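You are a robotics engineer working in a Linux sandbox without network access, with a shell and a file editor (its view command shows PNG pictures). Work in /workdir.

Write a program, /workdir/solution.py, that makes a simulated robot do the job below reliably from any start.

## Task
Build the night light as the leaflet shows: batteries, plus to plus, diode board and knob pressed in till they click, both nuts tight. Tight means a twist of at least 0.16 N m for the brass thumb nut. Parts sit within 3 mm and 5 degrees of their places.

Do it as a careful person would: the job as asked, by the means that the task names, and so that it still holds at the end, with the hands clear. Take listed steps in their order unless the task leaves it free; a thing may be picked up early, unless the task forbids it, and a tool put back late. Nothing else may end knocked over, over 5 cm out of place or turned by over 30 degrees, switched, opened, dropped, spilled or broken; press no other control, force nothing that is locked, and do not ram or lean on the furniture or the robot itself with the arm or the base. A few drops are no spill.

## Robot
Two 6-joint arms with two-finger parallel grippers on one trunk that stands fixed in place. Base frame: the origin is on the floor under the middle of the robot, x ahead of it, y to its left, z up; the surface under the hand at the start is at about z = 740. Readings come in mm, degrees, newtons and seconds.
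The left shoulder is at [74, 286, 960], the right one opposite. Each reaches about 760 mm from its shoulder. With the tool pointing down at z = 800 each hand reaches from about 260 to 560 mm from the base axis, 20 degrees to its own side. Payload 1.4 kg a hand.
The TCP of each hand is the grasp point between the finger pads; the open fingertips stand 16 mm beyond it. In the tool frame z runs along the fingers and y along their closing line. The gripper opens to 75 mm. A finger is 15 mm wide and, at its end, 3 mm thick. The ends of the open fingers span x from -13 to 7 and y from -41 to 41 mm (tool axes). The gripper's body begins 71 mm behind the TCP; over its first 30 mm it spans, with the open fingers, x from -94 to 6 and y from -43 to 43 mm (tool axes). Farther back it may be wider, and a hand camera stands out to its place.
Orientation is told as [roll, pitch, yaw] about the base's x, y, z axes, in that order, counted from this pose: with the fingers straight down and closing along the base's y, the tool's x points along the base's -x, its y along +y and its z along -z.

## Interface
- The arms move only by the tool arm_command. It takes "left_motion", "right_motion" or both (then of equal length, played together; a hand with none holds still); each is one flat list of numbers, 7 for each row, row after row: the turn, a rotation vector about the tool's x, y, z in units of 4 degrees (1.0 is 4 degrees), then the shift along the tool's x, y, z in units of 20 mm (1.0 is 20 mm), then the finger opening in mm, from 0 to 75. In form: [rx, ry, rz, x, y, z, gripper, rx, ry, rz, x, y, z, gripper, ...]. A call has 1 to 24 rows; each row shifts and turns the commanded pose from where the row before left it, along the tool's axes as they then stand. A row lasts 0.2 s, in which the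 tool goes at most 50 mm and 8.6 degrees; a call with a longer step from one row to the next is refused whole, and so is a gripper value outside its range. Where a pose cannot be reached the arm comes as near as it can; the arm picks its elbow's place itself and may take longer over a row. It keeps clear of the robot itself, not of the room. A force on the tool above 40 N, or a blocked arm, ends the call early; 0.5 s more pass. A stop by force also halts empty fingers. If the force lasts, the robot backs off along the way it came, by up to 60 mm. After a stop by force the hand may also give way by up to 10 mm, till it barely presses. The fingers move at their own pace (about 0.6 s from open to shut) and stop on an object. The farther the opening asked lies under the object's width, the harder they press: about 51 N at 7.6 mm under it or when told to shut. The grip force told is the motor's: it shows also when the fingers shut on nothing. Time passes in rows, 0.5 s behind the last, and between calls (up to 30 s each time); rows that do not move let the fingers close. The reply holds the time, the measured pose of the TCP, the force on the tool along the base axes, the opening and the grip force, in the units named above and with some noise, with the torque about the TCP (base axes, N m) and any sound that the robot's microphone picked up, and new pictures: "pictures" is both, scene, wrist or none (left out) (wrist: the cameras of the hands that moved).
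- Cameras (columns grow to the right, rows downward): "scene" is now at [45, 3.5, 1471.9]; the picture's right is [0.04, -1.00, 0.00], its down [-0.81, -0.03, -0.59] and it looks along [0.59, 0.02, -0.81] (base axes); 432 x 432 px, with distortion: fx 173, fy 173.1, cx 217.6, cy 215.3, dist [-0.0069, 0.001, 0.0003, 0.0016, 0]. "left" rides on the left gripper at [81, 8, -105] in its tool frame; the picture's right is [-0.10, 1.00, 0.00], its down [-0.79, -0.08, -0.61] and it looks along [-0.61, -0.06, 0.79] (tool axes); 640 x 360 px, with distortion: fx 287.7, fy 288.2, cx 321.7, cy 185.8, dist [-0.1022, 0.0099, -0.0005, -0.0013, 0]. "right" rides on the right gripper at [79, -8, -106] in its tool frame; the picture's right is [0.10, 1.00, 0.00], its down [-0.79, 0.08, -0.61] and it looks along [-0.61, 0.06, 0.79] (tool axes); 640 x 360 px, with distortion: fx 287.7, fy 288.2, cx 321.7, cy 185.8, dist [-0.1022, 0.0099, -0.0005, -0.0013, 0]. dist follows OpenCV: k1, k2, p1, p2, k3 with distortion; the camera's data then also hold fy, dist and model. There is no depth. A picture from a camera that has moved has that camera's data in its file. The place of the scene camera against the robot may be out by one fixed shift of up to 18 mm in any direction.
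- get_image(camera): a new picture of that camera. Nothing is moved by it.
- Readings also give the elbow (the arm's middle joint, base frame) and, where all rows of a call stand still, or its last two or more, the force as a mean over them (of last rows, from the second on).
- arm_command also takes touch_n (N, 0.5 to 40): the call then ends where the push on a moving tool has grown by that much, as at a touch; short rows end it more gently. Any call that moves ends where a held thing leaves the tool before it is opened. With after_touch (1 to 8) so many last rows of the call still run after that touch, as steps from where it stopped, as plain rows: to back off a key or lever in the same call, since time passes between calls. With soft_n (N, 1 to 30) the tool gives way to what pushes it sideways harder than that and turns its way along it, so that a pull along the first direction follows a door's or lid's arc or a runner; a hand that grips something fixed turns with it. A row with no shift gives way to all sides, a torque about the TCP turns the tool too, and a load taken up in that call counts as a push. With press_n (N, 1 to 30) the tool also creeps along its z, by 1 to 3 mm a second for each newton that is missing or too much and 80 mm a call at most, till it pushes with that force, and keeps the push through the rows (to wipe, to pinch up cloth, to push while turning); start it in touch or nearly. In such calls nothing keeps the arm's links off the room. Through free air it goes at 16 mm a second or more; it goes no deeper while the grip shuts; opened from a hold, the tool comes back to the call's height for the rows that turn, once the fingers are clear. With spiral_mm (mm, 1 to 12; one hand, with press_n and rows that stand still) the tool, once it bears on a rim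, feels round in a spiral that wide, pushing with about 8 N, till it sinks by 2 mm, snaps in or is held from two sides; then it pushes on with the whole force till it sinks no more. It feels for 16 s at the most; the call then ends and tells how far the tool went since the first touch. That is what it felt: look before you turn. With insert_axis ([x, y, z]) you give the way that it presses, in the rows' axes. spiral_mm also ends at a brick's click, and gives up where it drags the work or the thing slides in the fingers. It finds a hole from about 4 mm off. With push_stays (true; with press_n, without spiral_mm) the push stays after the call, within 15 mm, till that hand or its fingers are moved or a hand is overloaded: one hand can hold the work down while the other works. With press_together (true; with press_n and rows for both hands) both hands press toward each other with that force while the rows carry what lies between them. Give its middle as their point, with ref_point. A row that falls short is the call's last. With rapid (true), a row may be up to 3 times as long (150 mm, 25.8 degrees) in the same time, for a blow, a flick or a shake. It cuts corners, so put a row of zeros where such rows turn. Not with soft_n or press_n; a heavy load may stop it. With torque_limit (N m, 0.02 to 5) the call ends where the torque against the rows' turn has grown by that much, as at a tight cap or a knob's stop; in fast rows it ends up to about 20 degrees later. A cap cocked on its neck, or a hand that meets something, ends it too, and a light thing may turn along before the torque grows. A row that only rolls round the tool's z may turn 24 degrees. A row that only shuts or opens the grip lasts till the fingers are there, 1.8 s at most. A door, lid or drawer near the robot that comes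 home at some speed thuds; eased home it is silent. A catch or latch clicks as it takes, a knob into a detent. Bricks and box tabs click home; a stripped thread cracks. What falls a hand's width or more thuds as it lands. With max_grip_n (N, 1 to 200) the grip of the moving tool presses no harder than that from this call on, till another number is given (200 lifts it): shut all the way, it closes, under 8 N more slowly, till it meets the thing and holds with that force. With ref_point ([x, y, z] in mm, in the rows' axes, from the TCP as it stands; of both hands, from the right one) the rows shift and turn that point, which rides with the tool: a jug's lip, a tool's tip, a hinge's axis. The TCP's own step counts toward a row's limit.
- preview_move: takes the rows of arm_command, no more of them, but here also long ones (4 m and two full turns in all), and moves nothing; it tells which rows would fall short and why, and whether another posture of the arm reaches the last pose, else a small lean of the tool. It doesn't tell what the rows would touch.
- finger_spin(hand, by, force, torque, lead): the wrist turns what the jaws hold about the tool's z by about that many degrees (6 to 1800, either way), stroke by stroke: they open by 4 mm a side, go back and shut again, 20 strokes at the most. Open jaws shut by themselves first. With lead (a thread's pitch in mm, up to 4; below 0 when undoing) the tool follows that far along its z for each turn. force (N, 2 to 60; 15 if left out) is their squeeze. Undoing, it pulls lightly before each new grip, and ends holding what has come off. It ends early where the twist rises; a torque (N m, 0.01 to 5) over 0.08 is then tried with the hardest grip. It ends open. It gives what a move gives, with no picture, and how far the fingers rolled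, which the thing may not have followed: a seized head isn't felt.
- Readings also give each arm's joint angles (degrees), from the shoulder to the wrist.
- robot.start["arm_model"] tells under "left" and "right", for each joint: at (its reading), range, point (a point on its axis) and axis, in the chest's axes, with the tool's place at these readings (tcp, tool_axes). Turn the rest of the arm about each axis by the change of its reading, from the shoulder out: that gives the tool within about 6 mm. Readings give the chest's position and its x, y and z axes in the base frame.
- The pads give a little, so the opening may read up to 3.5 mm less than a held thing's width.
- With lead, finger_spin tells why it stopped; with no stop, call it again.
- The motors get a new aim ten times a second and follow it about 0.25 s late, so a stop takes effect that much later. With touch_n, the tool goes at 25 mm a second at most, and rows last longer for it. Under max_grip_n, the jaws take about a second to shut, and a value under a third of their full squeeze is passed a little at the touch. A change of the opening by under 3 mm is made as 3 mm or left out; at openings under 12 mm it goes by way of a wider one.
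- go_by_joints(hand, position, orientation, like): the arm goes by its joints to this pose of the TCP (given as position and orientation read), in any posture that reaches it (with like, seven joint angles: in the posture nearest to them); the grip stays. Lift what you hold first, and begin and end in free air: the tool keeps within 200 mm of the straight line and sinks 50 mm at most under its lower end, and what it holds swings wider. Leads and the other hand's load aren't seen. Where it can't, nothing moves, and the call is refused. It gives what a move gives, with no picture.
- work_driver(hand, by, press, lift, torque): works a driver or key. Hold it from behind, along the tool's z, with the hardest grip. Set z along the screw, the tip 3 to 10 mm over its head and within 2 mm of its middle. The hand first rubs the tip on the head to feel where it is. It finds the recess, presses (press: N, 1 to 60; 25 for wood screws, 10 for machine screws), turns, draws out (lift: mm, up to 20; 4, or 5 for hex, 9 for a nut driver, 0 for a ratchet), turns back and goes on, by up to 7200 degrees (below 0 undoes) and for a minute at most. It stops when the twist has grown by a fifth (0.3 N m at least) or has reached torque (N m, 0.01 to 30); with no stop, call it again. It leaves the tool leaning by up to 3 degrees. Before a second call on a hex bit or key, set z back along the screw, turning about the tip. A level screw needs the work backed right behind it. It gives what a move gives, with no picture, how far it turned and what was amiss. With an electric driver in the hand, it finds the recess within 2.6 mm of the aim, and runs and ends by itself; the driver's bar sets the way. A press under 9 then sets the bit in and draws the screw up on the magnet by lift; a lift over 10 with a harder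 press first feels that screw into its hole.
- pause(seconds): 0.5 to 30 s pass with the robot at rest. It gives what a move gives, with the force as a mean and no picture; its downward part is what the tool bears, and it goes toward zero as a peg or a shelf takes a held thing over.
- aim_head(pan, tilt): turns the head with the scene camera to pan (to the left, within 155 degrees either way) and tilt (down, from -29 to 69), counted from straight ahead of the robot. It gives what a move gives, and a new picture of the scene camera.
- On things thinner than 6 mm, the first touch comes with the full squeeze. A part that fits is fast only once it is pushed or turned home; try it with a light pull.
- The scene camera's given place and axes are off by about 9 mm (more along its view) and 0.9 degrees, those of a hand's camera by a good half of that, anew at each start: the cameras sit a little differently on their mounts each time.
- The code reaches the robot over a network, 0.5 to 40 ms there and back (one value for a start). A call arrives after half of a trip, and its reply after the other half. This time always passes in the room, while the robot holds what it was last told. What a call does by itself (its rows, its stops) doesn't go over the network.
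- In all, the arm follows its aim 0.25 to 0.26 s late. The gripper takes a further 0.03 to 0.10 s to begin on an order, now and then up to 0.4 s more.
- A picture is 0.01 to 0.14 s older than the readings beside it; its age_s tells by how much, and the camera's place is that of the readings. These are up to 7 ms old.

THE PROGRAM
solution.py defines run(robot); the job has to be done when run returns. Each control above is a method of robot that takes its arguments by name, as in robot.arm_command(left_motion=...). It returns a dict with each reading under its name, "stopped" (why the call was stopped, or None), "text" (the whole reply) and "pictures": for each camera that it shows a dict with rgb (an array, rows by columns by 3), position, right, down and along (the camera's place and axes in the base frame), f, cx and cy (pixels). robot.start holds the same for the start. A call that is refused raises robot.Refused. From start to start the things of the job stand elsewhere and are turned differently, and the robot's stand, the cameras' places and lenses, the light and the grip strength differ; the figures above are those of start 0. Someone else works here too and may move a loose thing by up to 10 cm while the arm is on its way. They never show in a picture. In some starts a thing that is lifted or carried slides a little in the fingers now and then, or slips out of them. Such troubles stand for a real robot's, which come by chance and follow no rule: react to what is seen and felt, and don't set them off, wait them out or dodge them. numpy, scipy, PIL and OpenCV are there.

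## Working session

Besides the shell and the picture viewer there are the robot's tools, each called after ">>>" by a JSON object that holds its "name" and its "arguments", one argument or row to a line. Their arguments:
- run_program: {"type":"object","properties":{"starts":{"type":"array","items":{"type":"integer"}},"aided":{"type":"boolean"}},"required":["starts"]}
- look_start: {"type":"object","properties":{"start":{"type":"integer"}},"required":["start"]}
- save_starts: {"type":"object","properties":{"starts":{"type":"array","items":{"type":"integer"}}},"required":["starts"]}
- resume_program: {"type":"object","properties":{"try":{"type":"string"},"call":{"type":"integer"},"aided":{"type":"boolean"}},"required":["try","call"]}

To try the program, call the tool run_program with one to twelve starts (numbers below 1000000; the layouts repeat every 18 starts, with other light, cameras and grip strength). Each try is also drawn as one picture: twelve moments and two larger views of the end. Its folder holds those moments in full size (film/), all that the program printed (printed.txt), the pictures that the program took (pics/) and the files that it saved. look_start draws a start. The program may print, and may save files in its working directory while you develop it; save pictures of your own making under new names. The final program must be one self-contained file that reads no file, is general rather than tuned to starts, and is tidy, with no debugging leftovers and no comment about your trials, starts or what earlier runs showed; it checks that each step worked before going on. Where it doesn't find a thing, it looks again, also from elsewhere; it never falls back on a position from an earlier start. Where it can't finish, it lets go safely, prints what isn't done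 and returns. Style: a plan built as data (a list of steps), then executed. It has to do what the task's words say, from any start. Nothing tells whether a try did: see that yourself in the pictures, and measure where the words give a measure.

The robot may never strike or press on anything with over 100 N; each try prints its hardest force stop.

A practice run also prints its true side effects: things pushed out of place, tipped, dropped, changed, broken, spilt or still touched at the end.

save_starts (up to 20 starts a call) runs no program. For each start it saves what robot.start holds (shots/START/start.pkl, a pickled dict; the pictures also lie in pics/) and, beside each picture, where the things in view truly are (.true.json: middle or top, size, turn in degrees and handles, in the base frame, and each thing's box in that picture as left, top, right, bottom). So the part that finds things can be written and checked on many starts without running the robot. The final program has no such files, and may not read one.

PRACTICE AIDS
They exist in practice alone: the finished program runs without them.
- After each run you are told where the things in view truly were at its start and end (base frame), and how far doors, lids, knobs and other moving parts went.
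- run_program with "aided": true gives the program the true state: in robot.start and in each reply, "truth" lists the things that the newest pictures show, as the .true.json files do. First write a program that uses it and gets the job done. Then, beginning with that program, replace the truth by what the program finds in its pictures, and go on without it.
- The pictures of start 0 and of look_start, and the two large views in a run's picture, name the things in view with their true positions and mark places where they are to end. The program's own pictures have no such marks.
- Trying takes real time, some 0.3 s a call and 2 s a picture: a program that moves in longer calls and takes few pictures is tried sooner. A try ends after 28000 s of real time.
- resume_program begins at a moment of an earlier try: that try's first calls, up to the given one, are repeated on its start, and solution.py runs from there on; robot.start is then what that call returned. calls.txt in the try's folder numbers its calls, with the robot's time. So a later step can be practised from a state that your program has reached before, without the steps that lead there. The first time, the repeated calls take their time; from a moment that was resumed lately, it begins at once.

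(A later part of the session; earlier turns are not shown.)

```bash
cd /workdir; wc -l src/*; cat src/m1_geometry.py src/m2_shapes.py src/m3_parts.py
```

```text
  172 src/m1_geometry.py
  143 src/m2_shapes.py
  117 src/m3_parts.py
  385 src/m4_belief.py
  129 src/m5_arm.py
  216 src/m6_planner.py
  296 src/m8_job.py
   60 src/m9_plan.py
   53 src/z_debug.py
 1571 total
"""Builds the night light kit with two soft arms and their wrist cameras.

Lengths are in millimetres, angles in degrees, forces in newtons. Poses are 4x4
matrices, twists are [shift, turn]. One Kalman filter holds the errors of both
arms and cameras and the poses of all things; it is fed by fitting edge models
to the pictures. The job itself is the list PLAN at the end of the file.
"""
import itertools

import cv2
import numpy as np

RAD = np.pi / 180
TABLE_Z = 740.0


class Trouble(Exception):
    """A step did not work out; lost is a thing that has to be looked for anew."""

    def __init__(self, message, lost=None):
        super().__init__(message)
        self.lost = lost


# ---------------------------------------------------------------- geometry

def pose(shift=(0, 0, 0), turn=(0, 0, 0)):
    T = np.eye(4)
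    T[:3, :3] = cv2.Rodrigues(np.asarray(turn, float) * RAD)[0]
    T[:3, 3] = shift
    return T


def rx(angle):
    return pose(turn=(angle, 0, 0))


def ry(angle):
    return pose(turn=(0, angle, 0))


def rz(angle):
    return pose(turn=(0, 0, angle))


def at(x=0.0, y=0.0, z=0.0, yaw=0.0):
    return pose((x, y, z), (0, 0, yaw))


def from_twist(twist):
    return pose(twist[:3], twist[3:6])


def to_twist(T):
    return np.r_[T[:3, 3], cv2.Rodrigues(np.ascontiguousarray(T[:3, :3]))[0].ravel() / RAD]


def inverse(T):
    out = np.eye(4)
    out[:3, :3] = T[:3, :3].T
    out[:3, 3] = -T[:3, :3].T @ T[:3, 3]
    return out


def moved(T, points):
    return np.asarray(points, float) @ T[:3, :3].T + T[:3, 3]


def shifted(T, shift):
    out = T.copy()
    out[:3, 3] += shift
    return out


def adjoint(T):
    """Carries a twist from the frame T into the frame that T is given in."""
    out = np.zeros((6, 6))
    out[:3, :3] = out[3:, 3:] = T[:3, :3]
    out[:3, 3:] = RAD * np.cross(T[:3, 3], T[:3, :3].T).T
    return out


def yaw_of(T):
    return np.arctan2(T[1, 0], T[0, 0]) / RAD


def tilt_of(T):
    return np.arccos(np.clip(T[2, 2], -1, 1)) / RAD


def wrapped(angle):
    return (angle + 180) % 360 - 180


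def unit(v):
    v = np.asarray(v, float)
    return v / (np.linalg.norm(v, axis=-1, keepdims=True) + 1e-12)


# -------------------------------------------------------------- kinematics

DOWN = ry(180)
WRIST_TO_TCP = np.array([44.0, 0.0, 166.3])
UPPER_ARM, FOREARM, FOREARM_BEND, WRIST_LINK = 264.0, np.hypot(245, 60), np.arctan2(60, 245), 74.0
JOINT_LOW = np.array([-140.0, -22, 20, -86, 10, -116])
JOINT_HIGH = np.array([160.0, 112, 168, 86, 170, 116])
STIFFNESS = np.array([80.0, 80, 80, 10, 10, 10]) * RAD


def shoulder(sign):
    return np.array([60.0, 300.0 * sign, 960.0])


def read_pose(reply, side):
    roll, pitch, yaw = reply[side + "_orientation"]
    return pose(reply[side + "_position"]) @ rz(yaw) @ ry(pitch) @ rx(roll) @ DOWN


def chain(sign, q):
    """The tool's pose, and a point and the axis of each joint."""
    first = pose(shoulder(sign), (0, 0, -sign * q[0]))
    second = first @ pose((20, 0, 0), (0, q[1], 0))
    third = second @ pose((0, 0, UPPER_ARM), (0, q[2] - 90, 0))
    fourth = third @ pose((245, 0, 60), (0, q[3] - 90, 0))
    fifth = fourth @ pose((0, 0, -WRIST_LINK), (sign * (q[4] - 90), 0, 0))
    sixth = fifth @ rz(sign * q[5])
    points = np.array([T[:3, 3] for T in (first, second, third, fourth, fifth, sixth)])
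    axes = np.array([-sign * first[:3, 2], second[:3, 1], third[:3, 1], fourth[:3, 1],
                     sign * fifth[:3, 0], sign * sixth[:3, 2]])
    return sixth @ DOWN @ pose(WRIST_TO_TCP), points, axes


def joints_for(sign, T):
    """Joint angles for tool poses of any leading shape; NaN where out of reach."""
    R = T[..., :3, :3]
    w = T[..., :3, 3] - R @ WRIST_TO_TCP - shoulder(sign)
    swing = np.arctan2(w[..., 1], w[..., 0])
    c, s = np.cos(swing)[..., None], np.sin(swing)[..., None]
    M = R @ DOWN[:3, :3]
    ahead, across = c * M[..., 0, :] + s * M[..., 1, :], c * M[..., 1, :] - s * M[..., 0, :]
    pitch = np.arctan2(ahead[..., 2], M[..., 2, 2])
    lean = np.arcsin(np.clip(-across[..., 2], -1, 1))
    roll = np.arctan2(across[..., 0], across[..., 1])
    out = np.hypot(w[..., 0], w[..., 1]) + WRIST_LINK * np.sin(pitch) - 20
    up = w[..., 2] + WRIST_LINK * np.cos(pitch)
    cosine = (out ** 2 + up ** 2 - UPPER_ARM ** 2 - FOREARM ** 2) / (2 * UPPER_ARM * FOREARM)
    bend = np.where(abs(cosine) < 1, np.arccos(np.clip(cosine, -1, 1)), np.nan)
    q2 = np.arctan2(out, up) - np.arctan2(FOREARM * np.sin(bend), UPPER_ARM + FOREARM * np.cos(bend))
    q3 = bend + FOREARM_BEND
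    return np.stack([-sign * swing, q2, q3, pitch + np.pi - q2 - q3,
                     np.pi / 2 + sign * lean, sign * roll], -1) / RAD


def joint_room(q):
    """Degrees left to the nearest joint limit."""
    return np.nan_to_num(np.minimum(q - JOINT_LOW, JOINT_HIGH - q), nan=-99).min(-1)


def joint_torques(sign, q, point, force, torque=(0, 0, 0)):
    """Joint torques (N m) with which the tool exerts a force at a point, and a torque."""
    _, points, axes = chain(sign, q)
    return (axes * (np.cross(point - points, force) / 1000 + torque)).sum(1)


def weight_torques(sign, q):
    """Roughly the torques (N m) that the arm's own weight puts on joints 2 to 5."""
    tool, points, axes = chain(sign, q)
    masses = ((1.0, moved(tool, (-44, 0, -110)), 5), (0.8, points[3], 3), (1.2, points[2], 2))
    out = np.zeros(6)
    for mass, centre, last in masses:
        out[:last] += (axes * np.cross(centre - points, (0, 0, -9.8e-3 * mass))).sum(1)[:last]
    return out[1:5]


# ------------------------------------------------------------- edge models
# A shape gives the edges that show from an eye point, one row for each sample:
# position, tangent, outward direction, and the colour in which the inside is
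# richer than the outside.

DARK, LIGHT, GREY = (-1, -1, -1), (1, 1, 1), (-1, -0.3, 0.3)
WHITE, WOOD, WALNUT = (0, 0.3, 1), (1, 1, 0.5), (1, 0.2, -0.6)
YELLOW, BLUE, GREEN, ORANGE = (0.6, 0.5, -1), (-1, -0.4, 0.8), (-1, 0.5, -0.6), (0.6, -0.1, -1)


def rounded(half_x, half_y, radius=0.0, centre=(0, 0), step=3.0):
    """Points and outward normals along a rectangle with round corners."""
    points, normals = [], []
    for normal, reach, half in (((1, 0), half_x, half_y), ((0, 1), half_y, half_x),
                                ((-1, 0), half_x, half_y), ((0, -1), half_y, half_x)):
        normal, along = np.array(normal, float), np.array([-normal[1], normal[0]], float)
        count = int(round(2 * (half - radius) / step))
        for s in (np.arange(count) + 0.5) / max(count, 1) * 2 - 1:
            points.append(normal * reach + along * s * (half - radius))
            normals.append(normal)
        count = max(3, int(round(radius * np.pi / 2 / step))) if radius else 0
        for angle in (np.arange(count) + 0.5) / max(count, 1) * np.pi / 2:
            out = normal * np.cos(angle) + along * np.sin(angle)
            points.append(normal * (reach - radius) + along * (half - radius) + out * radius)
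            normals.append(out)
    return np.array(points) + centre, np.array(normals)


def circle(radius, centre=(0, 0), step=2.0):
    return rounded(radius, radius, radius, centre, step)


def polygon(corners, step=3.0):
    """Points and outward normals along an open, counter-clockwise chain of corners."""
    points, normals = [], []
    for a, b in zip(np.array(corners[:-1], float), np.array(corners[1:], float)):
        count = max(1, int(np.linalg.norm(b - a) / step))
        for s in (np.arange(count) + 1) / (count + 1):
            points.append(a + (b - a) * s)
            normals.append(unit([b[1] - a[1], a[0] - b[0]]))
    return np.array(points), np.array(normals)


def stroke(half_x, half_y, centre, count=3):
    """Points and outward normals on the two sides of a stroke along y."""
    points = [(way * half_x, y) for way in (1, -1) for y in np.linspace(-half_y, half_y, count)]
    return np.array(points) + centre, np.sign(points) * (1, 0)


def inward(outline):
    return outline[0], -outline[1]


def flat_edges(outline, z, colour):
    points, normals = outline
    zero = np.zeros(len(points))
    return np.c_[points, zero + z, -normals[:, 1], normals[:, 0], zero, normals, zero,
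                 np.tile(unit(colour), (len(points), 1))]


def mark(outline, z, colour):
    """An outline that shows whole on a top face."""
    edges = flat_edges(outline, z, colour)
    return lambda eye: edges


def prism(outline, bottom, top, colour):
    """The silhouette of an upright wall of one colour."""
    low, high = flat_edges(outline, bottom, colour), flat_edges(outline, top, colour)

    def seen(eye):
        facing = (unit(eye - high[:, :3]) * high[:, 6:9]).sum(1)
        near, far = (low, high) if eye[2] > (bottom + top) / 2 else (high, low)
        return np.r_[near[facing > 0.06], far[facing < 0]]
    return seen


def brink(outline, z, colour):
    """Where a top face meets a wall that shows."""
    edges = flat_edges(outline, z, colour)
    return lambda eye: edges[(unit(eye - edges[:, :3]) * edges[:, 6:9]).sum(1) > 0.1]


def rod(start, end, radius, colour, step=2.0):
    """The two side lines of a cylinder."""
    start, end = np.array(start, float), np.array(end, float)
    axis, count = unit(end - start), max(2, int(np.linalg.norm(end - start) / step))
    spine = start + (end - start) * ((np.arange(count) + 0.5) / count)[:, None]

    def seen(eye):
        toward = eye - start - axis * ((eye - start) @ axis)
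        sine = radius / max(np.linalg.norm(toward), radius * 1.01)
        sides = [unit(toward) * sine + np.cross(axis, unit(toward)) * way * np.sqrt(1 - sine ** 2)
                 for way in (1, -1)]
        return np.concatenate([np.c_[spine + out * radius, np.tile(np.r_[axis, out, unit(colour)], (count, 1))]
                               for out in sides])
    return seen


def turned(T, shape):
    """A shape that is given in the frame T."""
    back = inverse(T)

    def seen(eye):
        e = shape(moved(back, eye))
        return np.c_[moved(T, e[:, :3]), e[:, 3:6] @ T[:3, :3].T, e[:, 6:9] @ T[:3, :3].T, e[:, 9:]]
    return seen


def box(x, y, z):
    return np.array([x, y, z], float).T


# The outer front edge and the inner back edge of a finger, from its tip on:
# tool x, distance from the pad's plane, tool z.
FINGER_FRONT = np.array([(6.7, 2.8, 15.8), (7.0, 7.4, -11.4), (8.6, 16.0, -36.5)])
FINGER_BACK = np.array([(-3.9, 0.2, 16.6), (-17.7, 0.2, 1.1), (-46.8, 2.0, -32.0)])


def finger_edges(opening):
    rows = []
    for way in (1, -1):
        def place(p):
            return np.array([p[0], way * (p[1] + opening / 2), p[2]])
        tip = [FINGER_FRONT[0] * (1, 0.35, 1), FINGER_FRONT[0] * (1, 0.65, 1)]
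        lines = [(tip, (0, 0, 1), 3), (FINGER_FRONT[0:2], (0, way, 0), 12), (FINGER_FRONT[1:3], (0, way, 0), 16)]
        if opening > 28:
            lines += [(FINGER_BACK[0:2], (0, -way, 0), 12), (FINGER_BACK[1:3], (0, -way, 0), 12)]
        for (a, b), out, count in lines:
            a, b = place(a), place(b)
            rows += [np.r_[a + (b - a) * s, unit(b - a), out, unit(DARK)] for s in np.linspace(0.12, 0.88, count)]
    return np.array(rows)


def finger_corners(opening, way):
    """Corners of the two convex pieces of a finger."""
    inner = FINGER_FRONT * (1, 0, 1)
    root = [(7, 30, -52), (7, 0, -52), (-90, 0, -48), (-90, 25, -48)]
    pieces = (np.r_[FINGER_FRONT[:2], inner[:2], FINGER_BACK[:2]],
              np.r_[FINGER_FRONT[1:], inner[1:], FINGER_BACK[1:], root])
    return [(piece + (0, opening / 2, 0)) * (1, way, 1) for piece in pieces]


# ------------------------------------------------------------------- parts
# Every part has its origin in the middle of its underside, with x along its
# length; a battery has it in its centre, with x toward the plus end.

FEET, BASE_WEIGHT = 3.0, 3.0
SLATE_TOP, DECK, LAYER = 7.75, 14.55, 10.0
POST_X, POST_TOP, SHAFT_X, SHAFT_TOP = 104.0, 52.0, -24.0, 55.0
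SLOT_X, SLOT_PITCH = 40.0, 16.0
CLIP_X, CLIP_Y, CLIP_FLOOR = -62.0, 11.5, 18.2
RAIL_TOP = 16.0
PLATE = rounded(117, 29, 10.3)


class Kind:
    """What one sort of thing looks like, and the boxes that it fills."""

    def __init__(self, name, shapes, solids, spins=None):
        self.name, self.shapes, self.solids, self.spins = name, shapes, np.array(solids), spins

    def edges(self, eye):
        return np.concatenate([shape(eye) for shape in self.shapes])


def base_kind():
    shapes = [mark(PLATE, DECK, WALNUT), prism(rounded(125, 45), -0.4, SLATE_TOP, DARK),
              prism(rounded(6.5, 6.5, 0, (SHAFT_X - 0.4, 0), 2), DECK, 27.2, GREEN)]
    letter_stems = (-24, -13, -9, -4.1, 3.1, 9.5, 20.6, 24.6, 29.5)
    shapes += [mark(stroke(1.1, 1.6, (x, -37)), 8.5, LIGHT) for x in letter_stems]
    for y in (-CLIP_Y, CLIP_Y):
        shapes += [mark(rounded(3.9, 1.3, 0, (-79, y), 2), DECK, LIGHT), mark(stroke(1.2, 2.5, (-45, y + 0.6), 2), DECK, LIGHT),
                   mark(stroke(3.5, 0.3, (-45, y + 0.6), 2), DECK, LIGHT), prism(stroke(8, 5, (CLIP_X, y), 5), DECK, CLIP_FLOOR, GREY)]
    solids = [box((-125, 125), (-45, 45), (-FEET, SLATE_TOP)), box((-117, 117), (-29, 29), (SLATE_TOP, DECK)),
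              box((-31, -17), (-7, 7), (DECK, 27)), box((-28, -20), (-4, 4), (27, SHAFT_TOP))]
    solids += [box((x - 3, x + 3), (-3, 3), (DECK, POST_TOP)) for x in (-POST_X, POST_X)]
    solids += [box((x - 1, x + 1), (y - 5, y + 5), (DECK, 28.5)) for x in (-89, -35) for y in (-CLIP_Y, CLIP_Y)]
    solids += [box((-66, -58), (y - 2, y + 2), (DECK, 30)) for y in (-20.5, -2.2, 2.2, 20.5)]
    return Kind("base", shapes, solids)


def post_holes():
    return [mark(circle(3.05, (x, 0), 1.5), LAYER, DARK) for x in (-POST_X, POST_X)]


def frame_kind(name, whole, face=None):
    rims = (PLATE, inward(rounded(92, 23.1)))
    shapes = [prism(rim, 0, LAYER, whole) for rim in rims] + [brink(rim, LAYER, face) for rim in rims if face]
    solids = ([box((-92, 92), ys, (0, LAYER)) for ys in ((-29, -23), (23, 29))]
              + [box(xs, (-29, 29), (0, LAYER)) for xs in ((-117, -92), (92, 117))])
    return Kind(name, shapes + post_holes(), solids)


def top_kind():
    slots = [mark(rounded(40, 1.95, 0, (SLOT_X, y), 2.5), LAYER, DARK) for y in (-SLOT_PITCH, 0, SLOT_PITCH)]
    shapes = [mark(PLATE, LAYER, WOOD), mark(circle(4.3, (SHAFT_X, 0), 1.5), LAYER, DARK)]
    return Kind("top plate", shapes + slots + post_holes(), [box((-117, 117), (-29, 29), (0, LAYER))])


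def diode_kind():
    lamps = [mark(rounded(2.2, 2.2, 0, (x, y), 4), 10.6, YELLOW) for x in (-32, -16, 0, 16, 32) for y in (-16, 0, 16)]
    return Kind("diode board", lamps + [prism(rounded(48, 21, 3.5), 0, 10, WHITE)], [box((-48, 48), (-21, 21), (0, 10))])


def battery_kind():
    lying = ry(90)

    def rim(x, colour, way, on_skyline):
        """The arc of the mantle at x, with the colour on its side against the way."""
        ring = flat_edges(circle(7, step=1.5), 0, colour)
        radial = ring[:, 6:9] @ lying[:3, :3].T
        edges = np.c_[radial * 6.75 + (x, 0, 0), np.cross((1, 0, 0), radial), np.tile((way, 0, 0), (len(ring), 1)), ring[:, 9:]]

        def seen(eye):
            facing = (unit(eye - edges[:, :3]) * radial).sum(1)
            if on_skyline and (eye[0] - x) * way > 0:
                return np.c_[edges[:, :6], radial, edges[:, 9:]][facing < -0.35]
            return edges[facing > 0.35]
        return seen
    shapes = [rod((-24, 0, 0), (8, 0, 0), 6.85, BLUE), rod((11, 0, 0), (23, 0, 0), 7.2, WHITE),
              rim(-25, BLUE, -1, True), rim(9.7, BLUE, 1, False), rim(23.8, WHITE, 1, True)]
    return Kind("battery", shapes, [box((-25, 25), (-7, 7), (-7, 7))], spins=0)


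def round_kind(name, radius, bottom, top, colour, extra=()):
    shapes = [prism(circle(radius, step=1.5), bottom, top, colour),
              rod((0, 0, bottom + 1), (0, 0, top - 1), radius + 0.1, colour), *extra]
    return Kind(name, shapes, [box((-radius, radius), (-radius, radius), (0, 14))], spins=2)


def pane_kind(name, colour, half_outline):
    """A pane stands in its x-z plane; the outline runs up its +x side from the shoulder."""
    corners = half_outline + [(-x, z) for x, z in half_outline[-2::-1]]
    upright = rx(90)
    height = half_outline[-1][1]
    shapes = [turned(upright, prism(polygon(corners), -2, 2, colour))]
    flank = half_outline[1][1]
    return Kind(name, shapes, [box((-39, 39), (-2, 2), (0, 18)), box((-46, 46), (-2, 2), (18, flank)),
                               box((-33, 33), (-2, 2), (flank, height - 18)), box((-14, 14), (-2, 2), (height - 18, height))])


BASE, TOP, DIODE, BATTERY = base_kind(), top_kind(), diode_kind(), battery_kind()
WALNUT_FRAME = frame_kind("walnut frame", DARK, LIGHT)
WHITE_FRAME = frame_kind("white frame", WHITE)
NUT = round_kind("nut", 11.55, 3.7, 13.4, YELLOW, [mark(circle(3.3, step=1.0), 13, DARK)])
KNOB = round_kind("knob", 9.65, -0.6, 13.1, DARK)
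SUN = [(27 * np.cos(a * RAD), 32 + 27 * np.sin(a * RAD)) for a in range(0, 91, 10)]
ORANGE_PANE = pane_kind("orange pane", ORANGE, [(46, 18), (46, 31)] + SUN)
GREEN_PANE = pane_kind("green pane", GREEN, [(46, 18), (46, 46.5), (33, 78), (21, 52), (0, 94)])
BLUE_PANE = pane_kind("blue pane", BLUE, [(46, 18), (46, 82), (32, 104), (22, 94), (0, 128)])
PANE_BOARD = Kind("pane board",
                  [mark(polygon([(-135, -8), (-135, -122)], 4), 6, WALNUT), mark(polygon([(-127, -130), (127, -130)], 4), 6, WALNUT),
                   mark(polygon([(135, -122), (135, -8)], 4), 6, WALNUT), mark(rounded(135, 65, 8, (0, 65), 4), 20, WALNUT)],
                  [box((-135, 135), (-130, 130), (0, 6)), box((-135, 135), (0, 130), (0, 20))]
                  + [box((-99, -79), (y - 1.5, y + 1.5), (0, 10)) for y in (-40, -60, -90, -110)])
FRAME_BOARD = Kind("frame board", [mark(rounded(135, 130, 8, step=4), 6, WALNUT)],
                   [box((-135, 135), (-130, 130), (0, 6))] + [box((x - 5, x + 5), (-126, 126), (0, RAIL_TOP)) for x in (-96, 96)])
```

```bash
cd /workdir; cat src/m4_belief.py src/m5_arm.py
```

```text
# ------------------------------------------------------------------ belief

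class Belief:
    """Error-state Kalman filter. Its members own a slice of the state each."""

    SIZE = 200

    def __init__(self):
        self.P = np.zeros((self.SIZE, self.SIZE))
        self.members, self.used = [], 0

    def enrol(self, member, count):
        self.members.append(member)
        self.used += count
        return slice(self.used - count, self.used)

    def reset(self, slot, covariance):
        self.P[slot, :] = self.P[:, slot] = 0
        self.P[slot, slot] = covariance

    def absorb(self, linearise, information, gradient):
        """Takes in a quadratic cost on a deviation; linearise() gives the deviation and its Jacobian."""
        total = np.zeros(self.SIZE)
        for _ in range(3):
            deviation, A = linearise()
            gain = self.P @ A.T @ np.linalg.inv(np.eye(len(A)) + information @ A @ self.P @ A.T)
            step = -gain @ (gradient + information @ (deviation - A @ total)) - total
            total += step
            for member in self.members:
                member.correct(step[member.slot])
        self.P -= gain @ information @ A @ self.P
        self.P = (self.P + self.P.T) / 2


class Thing:
    """A thing whose pose is known relative to its holder: an arm, another thing or the room."""

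    def __init__(self, belief, kind):
        self.belief, self.kind, self.name = belief, kind, kind.name
        self.holder, self.local, self.known = None, np.eye(4), False
        self.slot = belief.enrol(self, 6)

    @property
    def pose(self):
        return self.local if self.holder is None else self.holder.pose @ self.local

    @property
    def position(self):
        return self.pose[:3, 3]

    def correct(self, step):
        self.local = self.local @ from_twist(step)

    def twists(self):
        """How the state's errors move the thing in the room."""
        out = np.zeros((6, Belief.SIZE)) if self.holder is None else self.holder.twists()
        out[:, self.slot] += adjoint(self.pose)
        return out

    def noise(self, sigma, frame):
        A = adjoint(inverse(self.pose) @ (pose(self.position) if frame is None else frame)) * sigma
        if self.kind.spins is not None:
            A[3 + self.kind.spins] = 0
        return A @ A.T

    def put(self, T, sigma, holder=None, frame=None):
        """Sets the pose, with errors sigma in the given frame (the room's axes by default)."""
        self.holder, self.known = holder, True
        self.local = T if holder is None else inverse(holder.pose) @ T
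        self.belief.reset(self.slot, self.noise(sigma, frame))

    def loosen(self, sigma, frame=None):
        self.belief.P[self.slot, self.slot] += self.noise(sigma, frame)

    def doubt(self, reference):
        """Standard errors of the pose relative to a reference, in the thing's own axes."""
        A = adjoint(inverse(self.pose)) @ (self.twists() - reference.twists())
        return np.sqrt(np.maximum(np.diag(A @ self.belief.P @ A.T), 0))


def camera_pose(picture):
    left, _, right = np.linalg.svd(np.array([picture[k] for k in ("right", "down", "along")]).T)
    T = pose(picture["position"])
    T[:3, :3] = left @ right
    return T


class ArmModel:
    """Where an arm's tool and camera truly are, given the motors' readings."""

    OFFSET, SAG, MOUNT, LENS, SLACK = slice(0, 6), slice(6, 10), slice(10, 16), slice(16, 19), slice(19, 25)
    SLACK_SIGMA = np.array([0.13, 0.08, 0.1, 0.13, 0.13, 0.13])
    BACKLASH = np.array([0.22, 0.07, 0.05, 0.09, 0.12, 0.09])

    def __init__(self, belief, side, reply, picture):
        self.belief, self.side, self.sign = belief, side, 1 if side == "left" else -1
        self.slot = belief.enrol(self, 25)
        self.errors = np.zeros(25)
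        self.errors[self.SAG] = 0.07, 0.1, 0.8, 0.5
        belief.reset(self.slot, np.diag(np.r_[[2.0] * 6, 0.04, 0.1, 0.25, 0.3, 3, 3, 7, 0.5, 0.5, 0.5,
                                              0.4, 1.5, 1.5, self.SLACK_SIGMA] ** 2))
        self.mount = inverse(read_pose(reply, side)) @ camera_pose(picture)
        self.motors = joints_for(self.sign, read_pose(reply, side))
        self.lag, self.opening = np.zeros(6), reply[side + "_opening"]

    def correct(self, step):
        self.errors += step

    def bias(self, motors):
        """True joint angles less the motors' angles, apart from the backlash."""
        out = self.errors[self.OFFSET] + self.errors[self.SLACK]
        out[1:5] += self.errors[self.SAG] * weight_torques(self.sign, motors)
        return out

    @property
    def joints(self):
        return self.motors + self.bias(self.motors) - self.BACKLASH * self.lag

    @property
    def pose(self):
        return chain(self.sign, self.joints)[0]

    @property
    def eye(self):
        """The camera's pose in the tool's frame."""
        return self.mount @ from_twist(self.errors[self.MOUNT])

    @property
    def camera(self):
        return self.pose @ self.eye

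    @property
    def lens(self):
        return self.errors[self.LENS]

    def twists(self):
        _, points, axes = chain(self.sign, self.joints)
        screws = np.c_[RAD * np.cross(points, axes), axes].T
        out = np.zeros((6, Belief.SIZE))
        own = out[:, self.slot]
        own[:, self.OFFSET] = own[:, self.SLACK] = screws
        own[:, self.SAG] = screws[:, 1:5] * weight_torques(self.sign, self.motors)
        return out

    def camera_twists(self):
        """How the state's errors move the camera and change its lens."""
        out = np.r_[self.twists(), np.zeros((3, Belief.SIZE))]
        own = out[:, self.slot]
        own[:6, self.MOUNT] = adjoint(self.camera)
        own[6:, self.LENS] = np.eye(3)
        return out

    def strain(self, degrees):
        """Allows for the arm having been bent by a load."""
        index = np.arange(Belief.SIZE)[self.slot][self.SLACK]
        self.belief.P[index, index] += degrees ** 2

    def take_reading(self, reply, command=None):
        """Follows the motors; the play in a joint is partly drawn anew when it moves."""
        motors = joints_for(self.sign, read_pose(reply, self.side))
        travel = abs(motors - self.motors)
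        self.lag = np.clip(self.lag + np.where(travel > 0.08, motors - self.motors, 0) / 0.2, -1, 1)
        if command is not None:
            self.lag = np.where(travel > 1, np.clip((command - motors) * 2, -1, 1), self.lag)
        keep = np.exp(-travel.max() / 25) * np.where(travel > 0.08, 0.9, 0.99)
        index = np.arange(Belief.SIZE)[self.slot][self.SLACK]
        self.errors[self.SLACK] *= keep
        P = self.belief.P
        P[index, :] *= keep[:, None]
        P[:, index] *= keep
        P[index, index] += (1 - keep ** 2) * self.SLACK_SIGMA ** 2
        self.motors, self.opening = motors, reply[self.side + "_opening"]


# ------------------------------------------------------------------ vision

def sample(image, pixels, how=cv2.INTER_LINEAR):
    pixels = np.asarray(pixels, np.float32)
    flat = pixels.reshape(-1, pixels.shape[-2], 2)
    return cv2.remap(image, flat, None, how).reshape(pixels.shape[:-1] + image.shape[2:])


def hidden(points, eye, T, solids):
    """Which points lie behind boxes, given in the frame T, as seen from the eye."""
    back = inverse(T)
    start = moved(back, points)[:, None]
    ray = moved(back, eye) - start
    ray = np.where(abs(ray) < 1e-9, 1e-9, ray)
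    a, b = (solids[:, 0] + 0.4 - start) / ray, (solids[:, 1] - 0.4 - start) / ray
    enter, leave = np.minimum(a, b).max(2), np.maximum(a, b).min(2)
    return ((enter < leave) & (leave > 0.02) & (enter < 1)).any(1)


class Fingers:
    """An arm's fingers, as a thing of exactly known pose."""

    name = "fingers"

    def __init__(self, arm):
        edges = finger_edges(arm.opening)
        self.kind = Kind("fingers", [lambda eye: edges], [])
        self.pose_of, self.twists = (lambda: arm.pose), arm.twists

    @property
    def pose(self):
        return self.pose_of()


class View:
    """One picture. It is valid until its camera moves."""

    def __init__(self, source, picture, things):
        self.source, self.picture, self.things = source, picture, things
        self.rgb = picture["rgb"]
        smooth = cv2.GaussianBlur(self.rgb.astype(np.float32), (0, 0), 0.8)
        self.slopes = [cv2.Sobel(smooth, cv2.CV_32F, dx, 1 - dx, scale=1 / 8) for dx in (1, 0)]
        self.draw_mask()

    def draw_mask(self):
        """Marks the pixels that show the room rather than the gripper."""
        self.free = np.ones(self.rgb.shape[:2], np.uint8)
        if isinstance(self.source, ArmModel):
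            body = np.array([(x, y, -52) for x in (-98, 7) for y in (-50, 0, 50)] + [(7, -50, -70), (7, 50, -70)])
            for corners in [body] + [c for way in (1, -1) for c in finger_corners(self.source.opening, way)]:
                pixels = self.project(moved(inverse(self.source.eye), corners))
                cv2.fillConvexPoly(self.free, cv2.convexHull(pixels.round().astype(np.int32)), 0)
            self.free[-60:] = 0
            self.free = cv2.erode(self.free, np.ones((9, 9)))

    def project(self, points, lens_change=0):
        """Pixels of points in the camera's frame."""
        zoom, right, down = self.source.lens + lens_change
        p = self.picture
        k1, k2, p1, p2, k3 = p["dist"]
        depth = np.maximum(points[..., 2], 0.45 * np.hypot(points[..., 0], points[..., 1]) + 1)
        x, y = points[..., 0] / depth, points[..., 1] / depth
        r = x * x + y * y
        bend = 1 + r * (k1 + r * (k2 + r * k3))
        return np.stack([p["f"] * (1 + zoom / 100) * (x * bend + 2 * p1 * x * y + p2 * (r + 2 * x * x)) + p["cx"] + right,
                         p["fy"] * (1 + zoom / 100) * (y * bend + 2 * p2 * x * y + p1 * (r + 2 * y * y)) + p["cy"] + down], -1)

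    def pixels(self, points):
        return self.project(moved(inverse(self.source.camera), points))

    def shows(self, pixels, margin=4):
        return ((pixels > margin) & (pixels < np.array(self.free.shape[::-1]) - 1 - margin)).all(-1)

    def open_to(self, points, but=None):
        """Which points of the room are in plain sight."""
        pixels = self.pixels(points)
        good = self.shows(pixels)
        good[good] = self.free[tuple(pixels[good].round().astype(int).T[::-1])] > 0
        eye = self.source.camera[:3, 3]
        for other in self.things:
            if other.known and other is not but and good.any():
                good[good] = ~hidden(points[good], eye, other.pose, other.kind.solids)
        return good

    def visible_edges(self, thing, relative):
        eye = inverse(relative)[:3, 3]
        edges = thing.kind.edges(eye)
        if not isinstance(thing, Fingers):
            edges = edges[self.open_to(moved(self.source.camera @ relative, edges[:, :3]), but=thing)]
            if thing.kind.spins is None:
                edges = edges[~hidden(edges[:, :3], eye, np.eye(4), thing.kind.solids)]
        return edges

    def outline(self, edges, relative, lens_change):
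        """Pixels of edge samples and their outward normals in the picture."""
        here, ahead, outside = (self.project(moved(relative, edges[:, :3] + 0.05 * step), lens_change)
                                for step in (0, edges[:, 3:6], edges[:, 6:9]))
        normals = unit((ahead - here)[:, ::-1] * (1, -1))
        return here, normals * np.where((normals * (outside - here)).sum(1) < 0, -1, 1)[:, None]

    def contrast(self, pixels, normals, colours, how=cv2.INTER_LINEAR):
        """How steeply the colours fall off along the normals."""
        return -sum((sample(slope, pixels, how) * colours).sum(-1) * normals[..., k] for k, slope in enumerate(self.slopes))

    def slide(self, pixels, normals, colours, reach, swing):
        """Shifts and turns an outline in the picture to where it meets the most contrast."""
        pick = slice(None, None, 1 + len(pixels) // 120)
        centre = pixels.mean(0)
        radius = np.linalg.norm(pixels - centre, axis=1).max()
        steps = np.arange(-int(reach / 2), int(reach / 2) + 1) * 2.0
        shifts = np.stack(np.meshgrid(steps, steps), -1).reshape(-1, 1, 2)
        best, count = (-np.inf, pixels), min(6, int(swing * RAD * radius / 3))
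        for angle in np.arange(-count, count + 1) * swing / max(count, 1):
            placed = (pixels - centre) @ rz(angle)[:2, :2].T + centre
            score = np.clip(self.contrast(placed[pick] + shifts, normals[pick], colours[pick]), -3, 7).mean(1)
            score -= 0.3 * ((shifts ** 2).sum((1, 2)) / reach ** 2 + (angle / swing) ** 2)
            if score.max() > best[0]:
                best = score.max(), placed + shifts[score.argmax()]
        return best[1]

    def snap(self, pixels, normals, colours, reach):
        """The nearest strong edge along each normal, and its strength."""
        offsets = np.arange(-reach - 0.5, reach + 0.6, 0.5)
        slope = self.contrast(pixels[:, None] + normals[:, None] * offsets[:, None],
                              normals[:, None], colours[:, None], cv2.INTER_CUBIC)
        before, mid, after = slope[:, :-2], slope[:, 1:-1], slope[:, 2:]
        peaks = np.where((mid >= before) & (mid > after), mid, 0) * np.exp(-0.5 * (offsets[1:-1] / reach) ** 2)
        k = np.arange(len(pixels)), peaks.argmax(1)
        offset = offsets[1:-1][k[1]] + 0.25 * (before[k] - after[k]) / np.minimum(before[k] - 2 * mid[k] + after[k], -1e-6)
        return pixels + normals * np.clip(offset, -reach - 1, reach + 1)[:, None], peaks[k]

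    def relation(self, thing):
        """The thing's pose in the camera, and how the state's errors change it and the lens."""
        A = self.source.camera_twists()
        A[:6] = adjoint(inverse(thing.pose)) @ (thing.twists() - A[:6])
        return inverse(self.source.camera) @ thing.pose, A

    def fit(self, thing):
        """Fits a thing's edges near where it is believed to be; None if too little of it shows."""
        start, A = self.relation(thing)
        prior = 2 * A @ self.source.belief.P @ A.T
        edges = self.visible_edges(thing, start)
        if len(edges) < 14:
            return None

        def distances(change, points, targets, normals):
            def across(c):
                return ((self.project(moved(start @ from_twist(c), points), c[6:]) - targets) * normals).sum(1)
            errors = across(change)
            return errors, np.array([(across(change + 1e-3 * e) - errors) / 1e-3 for e in np.eye(9)]).T

        change = np.zeros(9)
        pixels, normals = self.outline(edges, start, 0)
        J = distances(change, edges[:, :3], pixels, normals)[1]
        spread = 2.2 * np.sqrt(((J @ prior) * J).sum(1).max())
        reaches = [r for r in (7, 4.5) if r < spread] + [3, 2]
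        if spread > 6:
            reaches.insert(0, None)
        for reach in reaches:
            relative = start @ from_twist(change)
            edges = self.visible_edges(thing, relative)
            if len(edges) < 14:
                return None
            pixels, normals = self.outline(edges, relative, change[6:])
            if reach is None:
                swing = min(12.0, 2 * np.sqrt(np.diag(prior)[3:6].max())) + 0.1
                targets, trust = self.slide(pixels, normals, edges[:, 9:], min(spread, 50), swing), np.ones(len(edges))
            else:
                targets, strength = self.snap(pixels, normals, edges[:, 9:], reach)
                trust = np.where(strength > 1.5, np.minimum(strength / 6, 1), 0)
            scale, bloat = 0.15 * (reach or 40) + 0.1, 0.0
            for _ in range(3):
                errors, J = distances(change, edges[:, :3], targets, normals)
                weights = trust / (1 + ((errors - bloat) / scale) ** 2) / (0.3 ** 2 * max(1, len(edges) / 40))
                # Blur moves all edges in or out by a common amount, which is left open.
                common = weights / (weights.sum() + 0.25 ** -2)
                weighted = J * weights[:, None] - np.outer(weights, common @ J)
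                information, gradient = J.T @ weighted, errors @ weighted
                step = -prior @ np.linalg.solve(np.eye(9) + information @ prior, gradient - information @ change) - change
                change, gradient, errors = change + step, gradient + information @ step, errors + J @ step
                bloat = common @ errors
        matched = (trust > 0) & (abs(errors - bloat) < 0.8)
        return Fit(start @ from_twist(change), self.source.lens + change[6:], information, gradient,
                   matched.mean(), matched.sum(), np.sqrt(max(-change @ gradient, 0)))

    def track(self, thing, least=0.45):
        """Corrects the belief by this picture. True if the thing is there, False if not, None if out of sight."""
        found = self.fit(thing)
        self.last = found and f"{found.share:.2f}/{found.count}/{found.surprise:.1f}"  # dbg
        if found is None:
            return None
        if found.share < least or found.surprise > 5:
            return False
        self.accept(thing, found)
        return True

    def accept(self, thing, found):
        def linearise():
            relative, A = self.relation(thing)
            return np.r_[to_twist(inverse(found.relative) @ relative), self.source.lens - found.lens], A
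        self.source.belief.absorb(linearise, found.information, found.gradient)


class Fit:
    """The outcome of fitting an edge model: the pose in the camera and the cost around it."""

    def __init__(self, relative, lens, information, gradient, share, count, surprise):
        self.relative, self.lens, self.information, self.gradient = relative, lens, information, gradient
        self.share, self.count, self.surprise = share, count, surprise


# -------------------------------------------------------------------- arms

class Arm(ArmModel):
    """Drives one arm in joint space, making up for its calibration errors and its friction."""

    def __init__(self, robot, belief, side):
        super().__init__(belief, side, robot.start, robot.start["pictures"][side])
        self.robot, self.reply = robot, robot.start
        self.command, self.grip, self.load, self.adrift = self.motors.copy(), 75.0, None, True
        self.droop = np.array([0.0, -0.3, 0.25, -0.2, 0.0, 0.0])
        self.friction = np.array([0.35, 1.3, 0.9, 1.1, 1.15, 0.95])
        self.kick = np.array([self.friction * 1.5] * 2)
        self.heard, self.parked, self.grasp = "", False, None

    def anchor(self):
        """Makes the robot's commanded pose known again. The hand has to be in free air."""
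        self.take_reading(self.reply)
        self.reply = self.robot.go_by_joints(hand=self.side, position=list(self.reply[self.side + "_position"]),
                                             orientation=list(self.reply[self.side + "_orientation"]))
        self.command, self.adrift = self.motors.copy(), False
        self.take_reading(self.reply)

    def motors_for(self, joints):
        return joints - self.bias(joints - self.errors[self.OFFSET])

    def room(self, T):
        """Degrees left to the nearest joint limit at tool poses of any leading shape."""
        return joint_room(joints_for(self.sign, T) - self.bias(self.motors))

    def play(self, commands, grip=None, picture=False, **options):
        """Sends joint commands as rows; one row each, unless the step is too long for one."""
        self.grip = self.grip if grip is None else float(np.clip(grip, 0, 75))
        rows, last, longest = [], self.command, 3 if options.get("rapid") else 1
        for command in np.clip(commands, JOINT_LOW - (5, 8, 12, 1.7, 5, 1.7), JOINT_HIGH + (5, 4, 5, 1.7, 5, 1.7)):
            for count in itertools.count(1):
                poses = [chain(self.sign, q)[0] for q in np.linspace(last, command, count + 1)]
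                steps = np.array([to_twist(inverse(a) @ b) for a, b in zip(poses, poses[1:])])
                if (np.linalg.norm(steps.reshape(-1, 2, 3), axis=2) < np.array([48, 8.4]) * longest).all():
                    break
            rows += [[*(step[3:] / 4), *(step[:3] / 20), self.grip] for step in steps]
            last = command
        for first in range(0, len(rows), 24):
            motion = [float(v) for row in rows[first:first + 24] for v in row]
            shot = "wrist" if picture and first + 24 >= len(rows) else "none"
            self.reply = self.robot.arm_command(**{self.side + "_motion": motion}, pictures=shot, **options)
            self.heard += self.reply["text"]
            if self.reply["stopped"]:
                self.lose_command()
                raise Trouble(f"the {self.side} arm {self.reply['stopped']}")
        self.command = last
        self.take_reading(self.reply, self.command - self.droop)

    def lose_command(self):
        self.take_reading(self.reply)
        self.command, self.adrift = self.motors.copy(), True

    def follow(self, path, extra=0, learn=True, **options):
        """Follows true joint angles, leading each joint by its friction. Extra is added to the commands."""
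        targets = np.array([self.motors_for(q) for q in path])
        commands, last, way = [], self.motors - self.BACKLASH * self.lag, np.zeros(6)
        run = np.zeros(6)
        for target in targets:
            step = target - last
            moving = abs(step) > 0.06
            run = np.where(moving, np.where(step * way > 0, run, 0) + abs(step), run)
            way, last = np.where(moving, np.sign(step), way), np.where(moving, target, last)
            held = np.where(way == 0, self.motors, target + self.BACKLASH * way)
            commands.append(held + self.droop + self.friction * way)
        if self.load and self.load.kind is BASE:
            extra = np.array([self.bearing(q, chain(self.sign, q)[0][:3, 3], (0, 0, BASE_WEIGHT)) for q in path])
        commands = np.array(commands) + extra
        self.play([*commands, commands[-1]], **options)
        if learn:
            miss = np.where(run > 0.4, np.clip(held - self.motors, -0.8, 0.8), 0)
            self.droop += 0.5 * miss
            self.friction += 0.15 * miss * way

    def straight(self, goal, step=10.0, start=None):
        """True joint angles along a straight line of the tool."""
        start = self.pose if start is None else start
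        twist = to_twist(inverse(start) @ goal)
        count = int(max(np.linalg.norm(twist[:3]), np.linalg.norm(twist[3:]) * 4) / step) + 1
        path = joints_for(self.sign, np.array([start @ from_twist(twist * (k + 1) / count) for k in range(count)]))
        if joint_room(path - self.bias(self.motors)).min() < -1.5:
            raise Trouble(f"the {self.side} arm does not reach that far")
        return path

    def glide(self, goal, step=10.0, **options):
        self.follow(self.straight(goal, step), **options)

    def resting(self):
        """The command under which the joints stay where they are without any strain."""
        return self.motors + self.droop

    def nudge(self, change, **options):
        """Moves joints by fractions of a degree with one short pulse, and learns how hard that has to be."""
        way = np.sign(change) * (abs(change) > 0.035)
        size, index = np.minimum(abs(change), 0.6), ((way > 0).astype(int), np.arange(6))
        rest, before = self.resting(), self.motors
        self.play([rest + way * (self.kick[index] + 1.8 * size), rest], rapid=True, **options)
        self.kick[index] += abs(way) * 1.3 * np.clip(size - way * (self.motors - before), -0.3, 0.25)
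        self.kick = np.clip(self.kick, 0.7 * self.friction, 2.6 * self.friction)

    def correction(self, points, targets, joints):
        """The change of some joints that takes points of the tool to targets, and the miss that would be left."""
        _, origins, axes = chain(self.sign, self.joints)
        J = RAD * np.cross(axes, points[:, None] - origins).transpose(0, 2, 1) * np.isin(np.arange(6), joints)
        A = np.r_[J[:, :2].reshape(-1, 6), J[:, 2].mean(0)[None]]
        wanted = np.r_[(targets - points)[:, :2].ravel(), (targets - points)[:, 2].mean()]
        change = np.linalg.solve(A.T @ A + np.diag([1e-3, 1e-3, 1e-3, 0.02, 0.02, 0.05]), A.T @ wanted)
        return change, np.linalg.norm(J[:, :2, 3:] @ change[3:], axis=1).max()

    def set_grip(self, opening, **options):
        self.play([self.command] * 2, grip=opening, **options)

    def shut(self, force):
        """Shuts the fingers with at most so much force, and waits for them."""
        self.play([self.resting()] * 2, grip=0, max_grip_n=force)
        for _ in range(4):
            before = self.opening
            self.set_grip(0)
            if abs(before - self.opening) < 0.5 and self.reply[self.side + "_grip_force"] > min(force / 2, 20):
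                break

    def bearing(self, joints, point, force):
        """What to add to the joint commands for the tool to press with a force at a point."""
        return joint_torques(self.sign, joints, point, np.asarray(force, float)) / STIFFNESS
```

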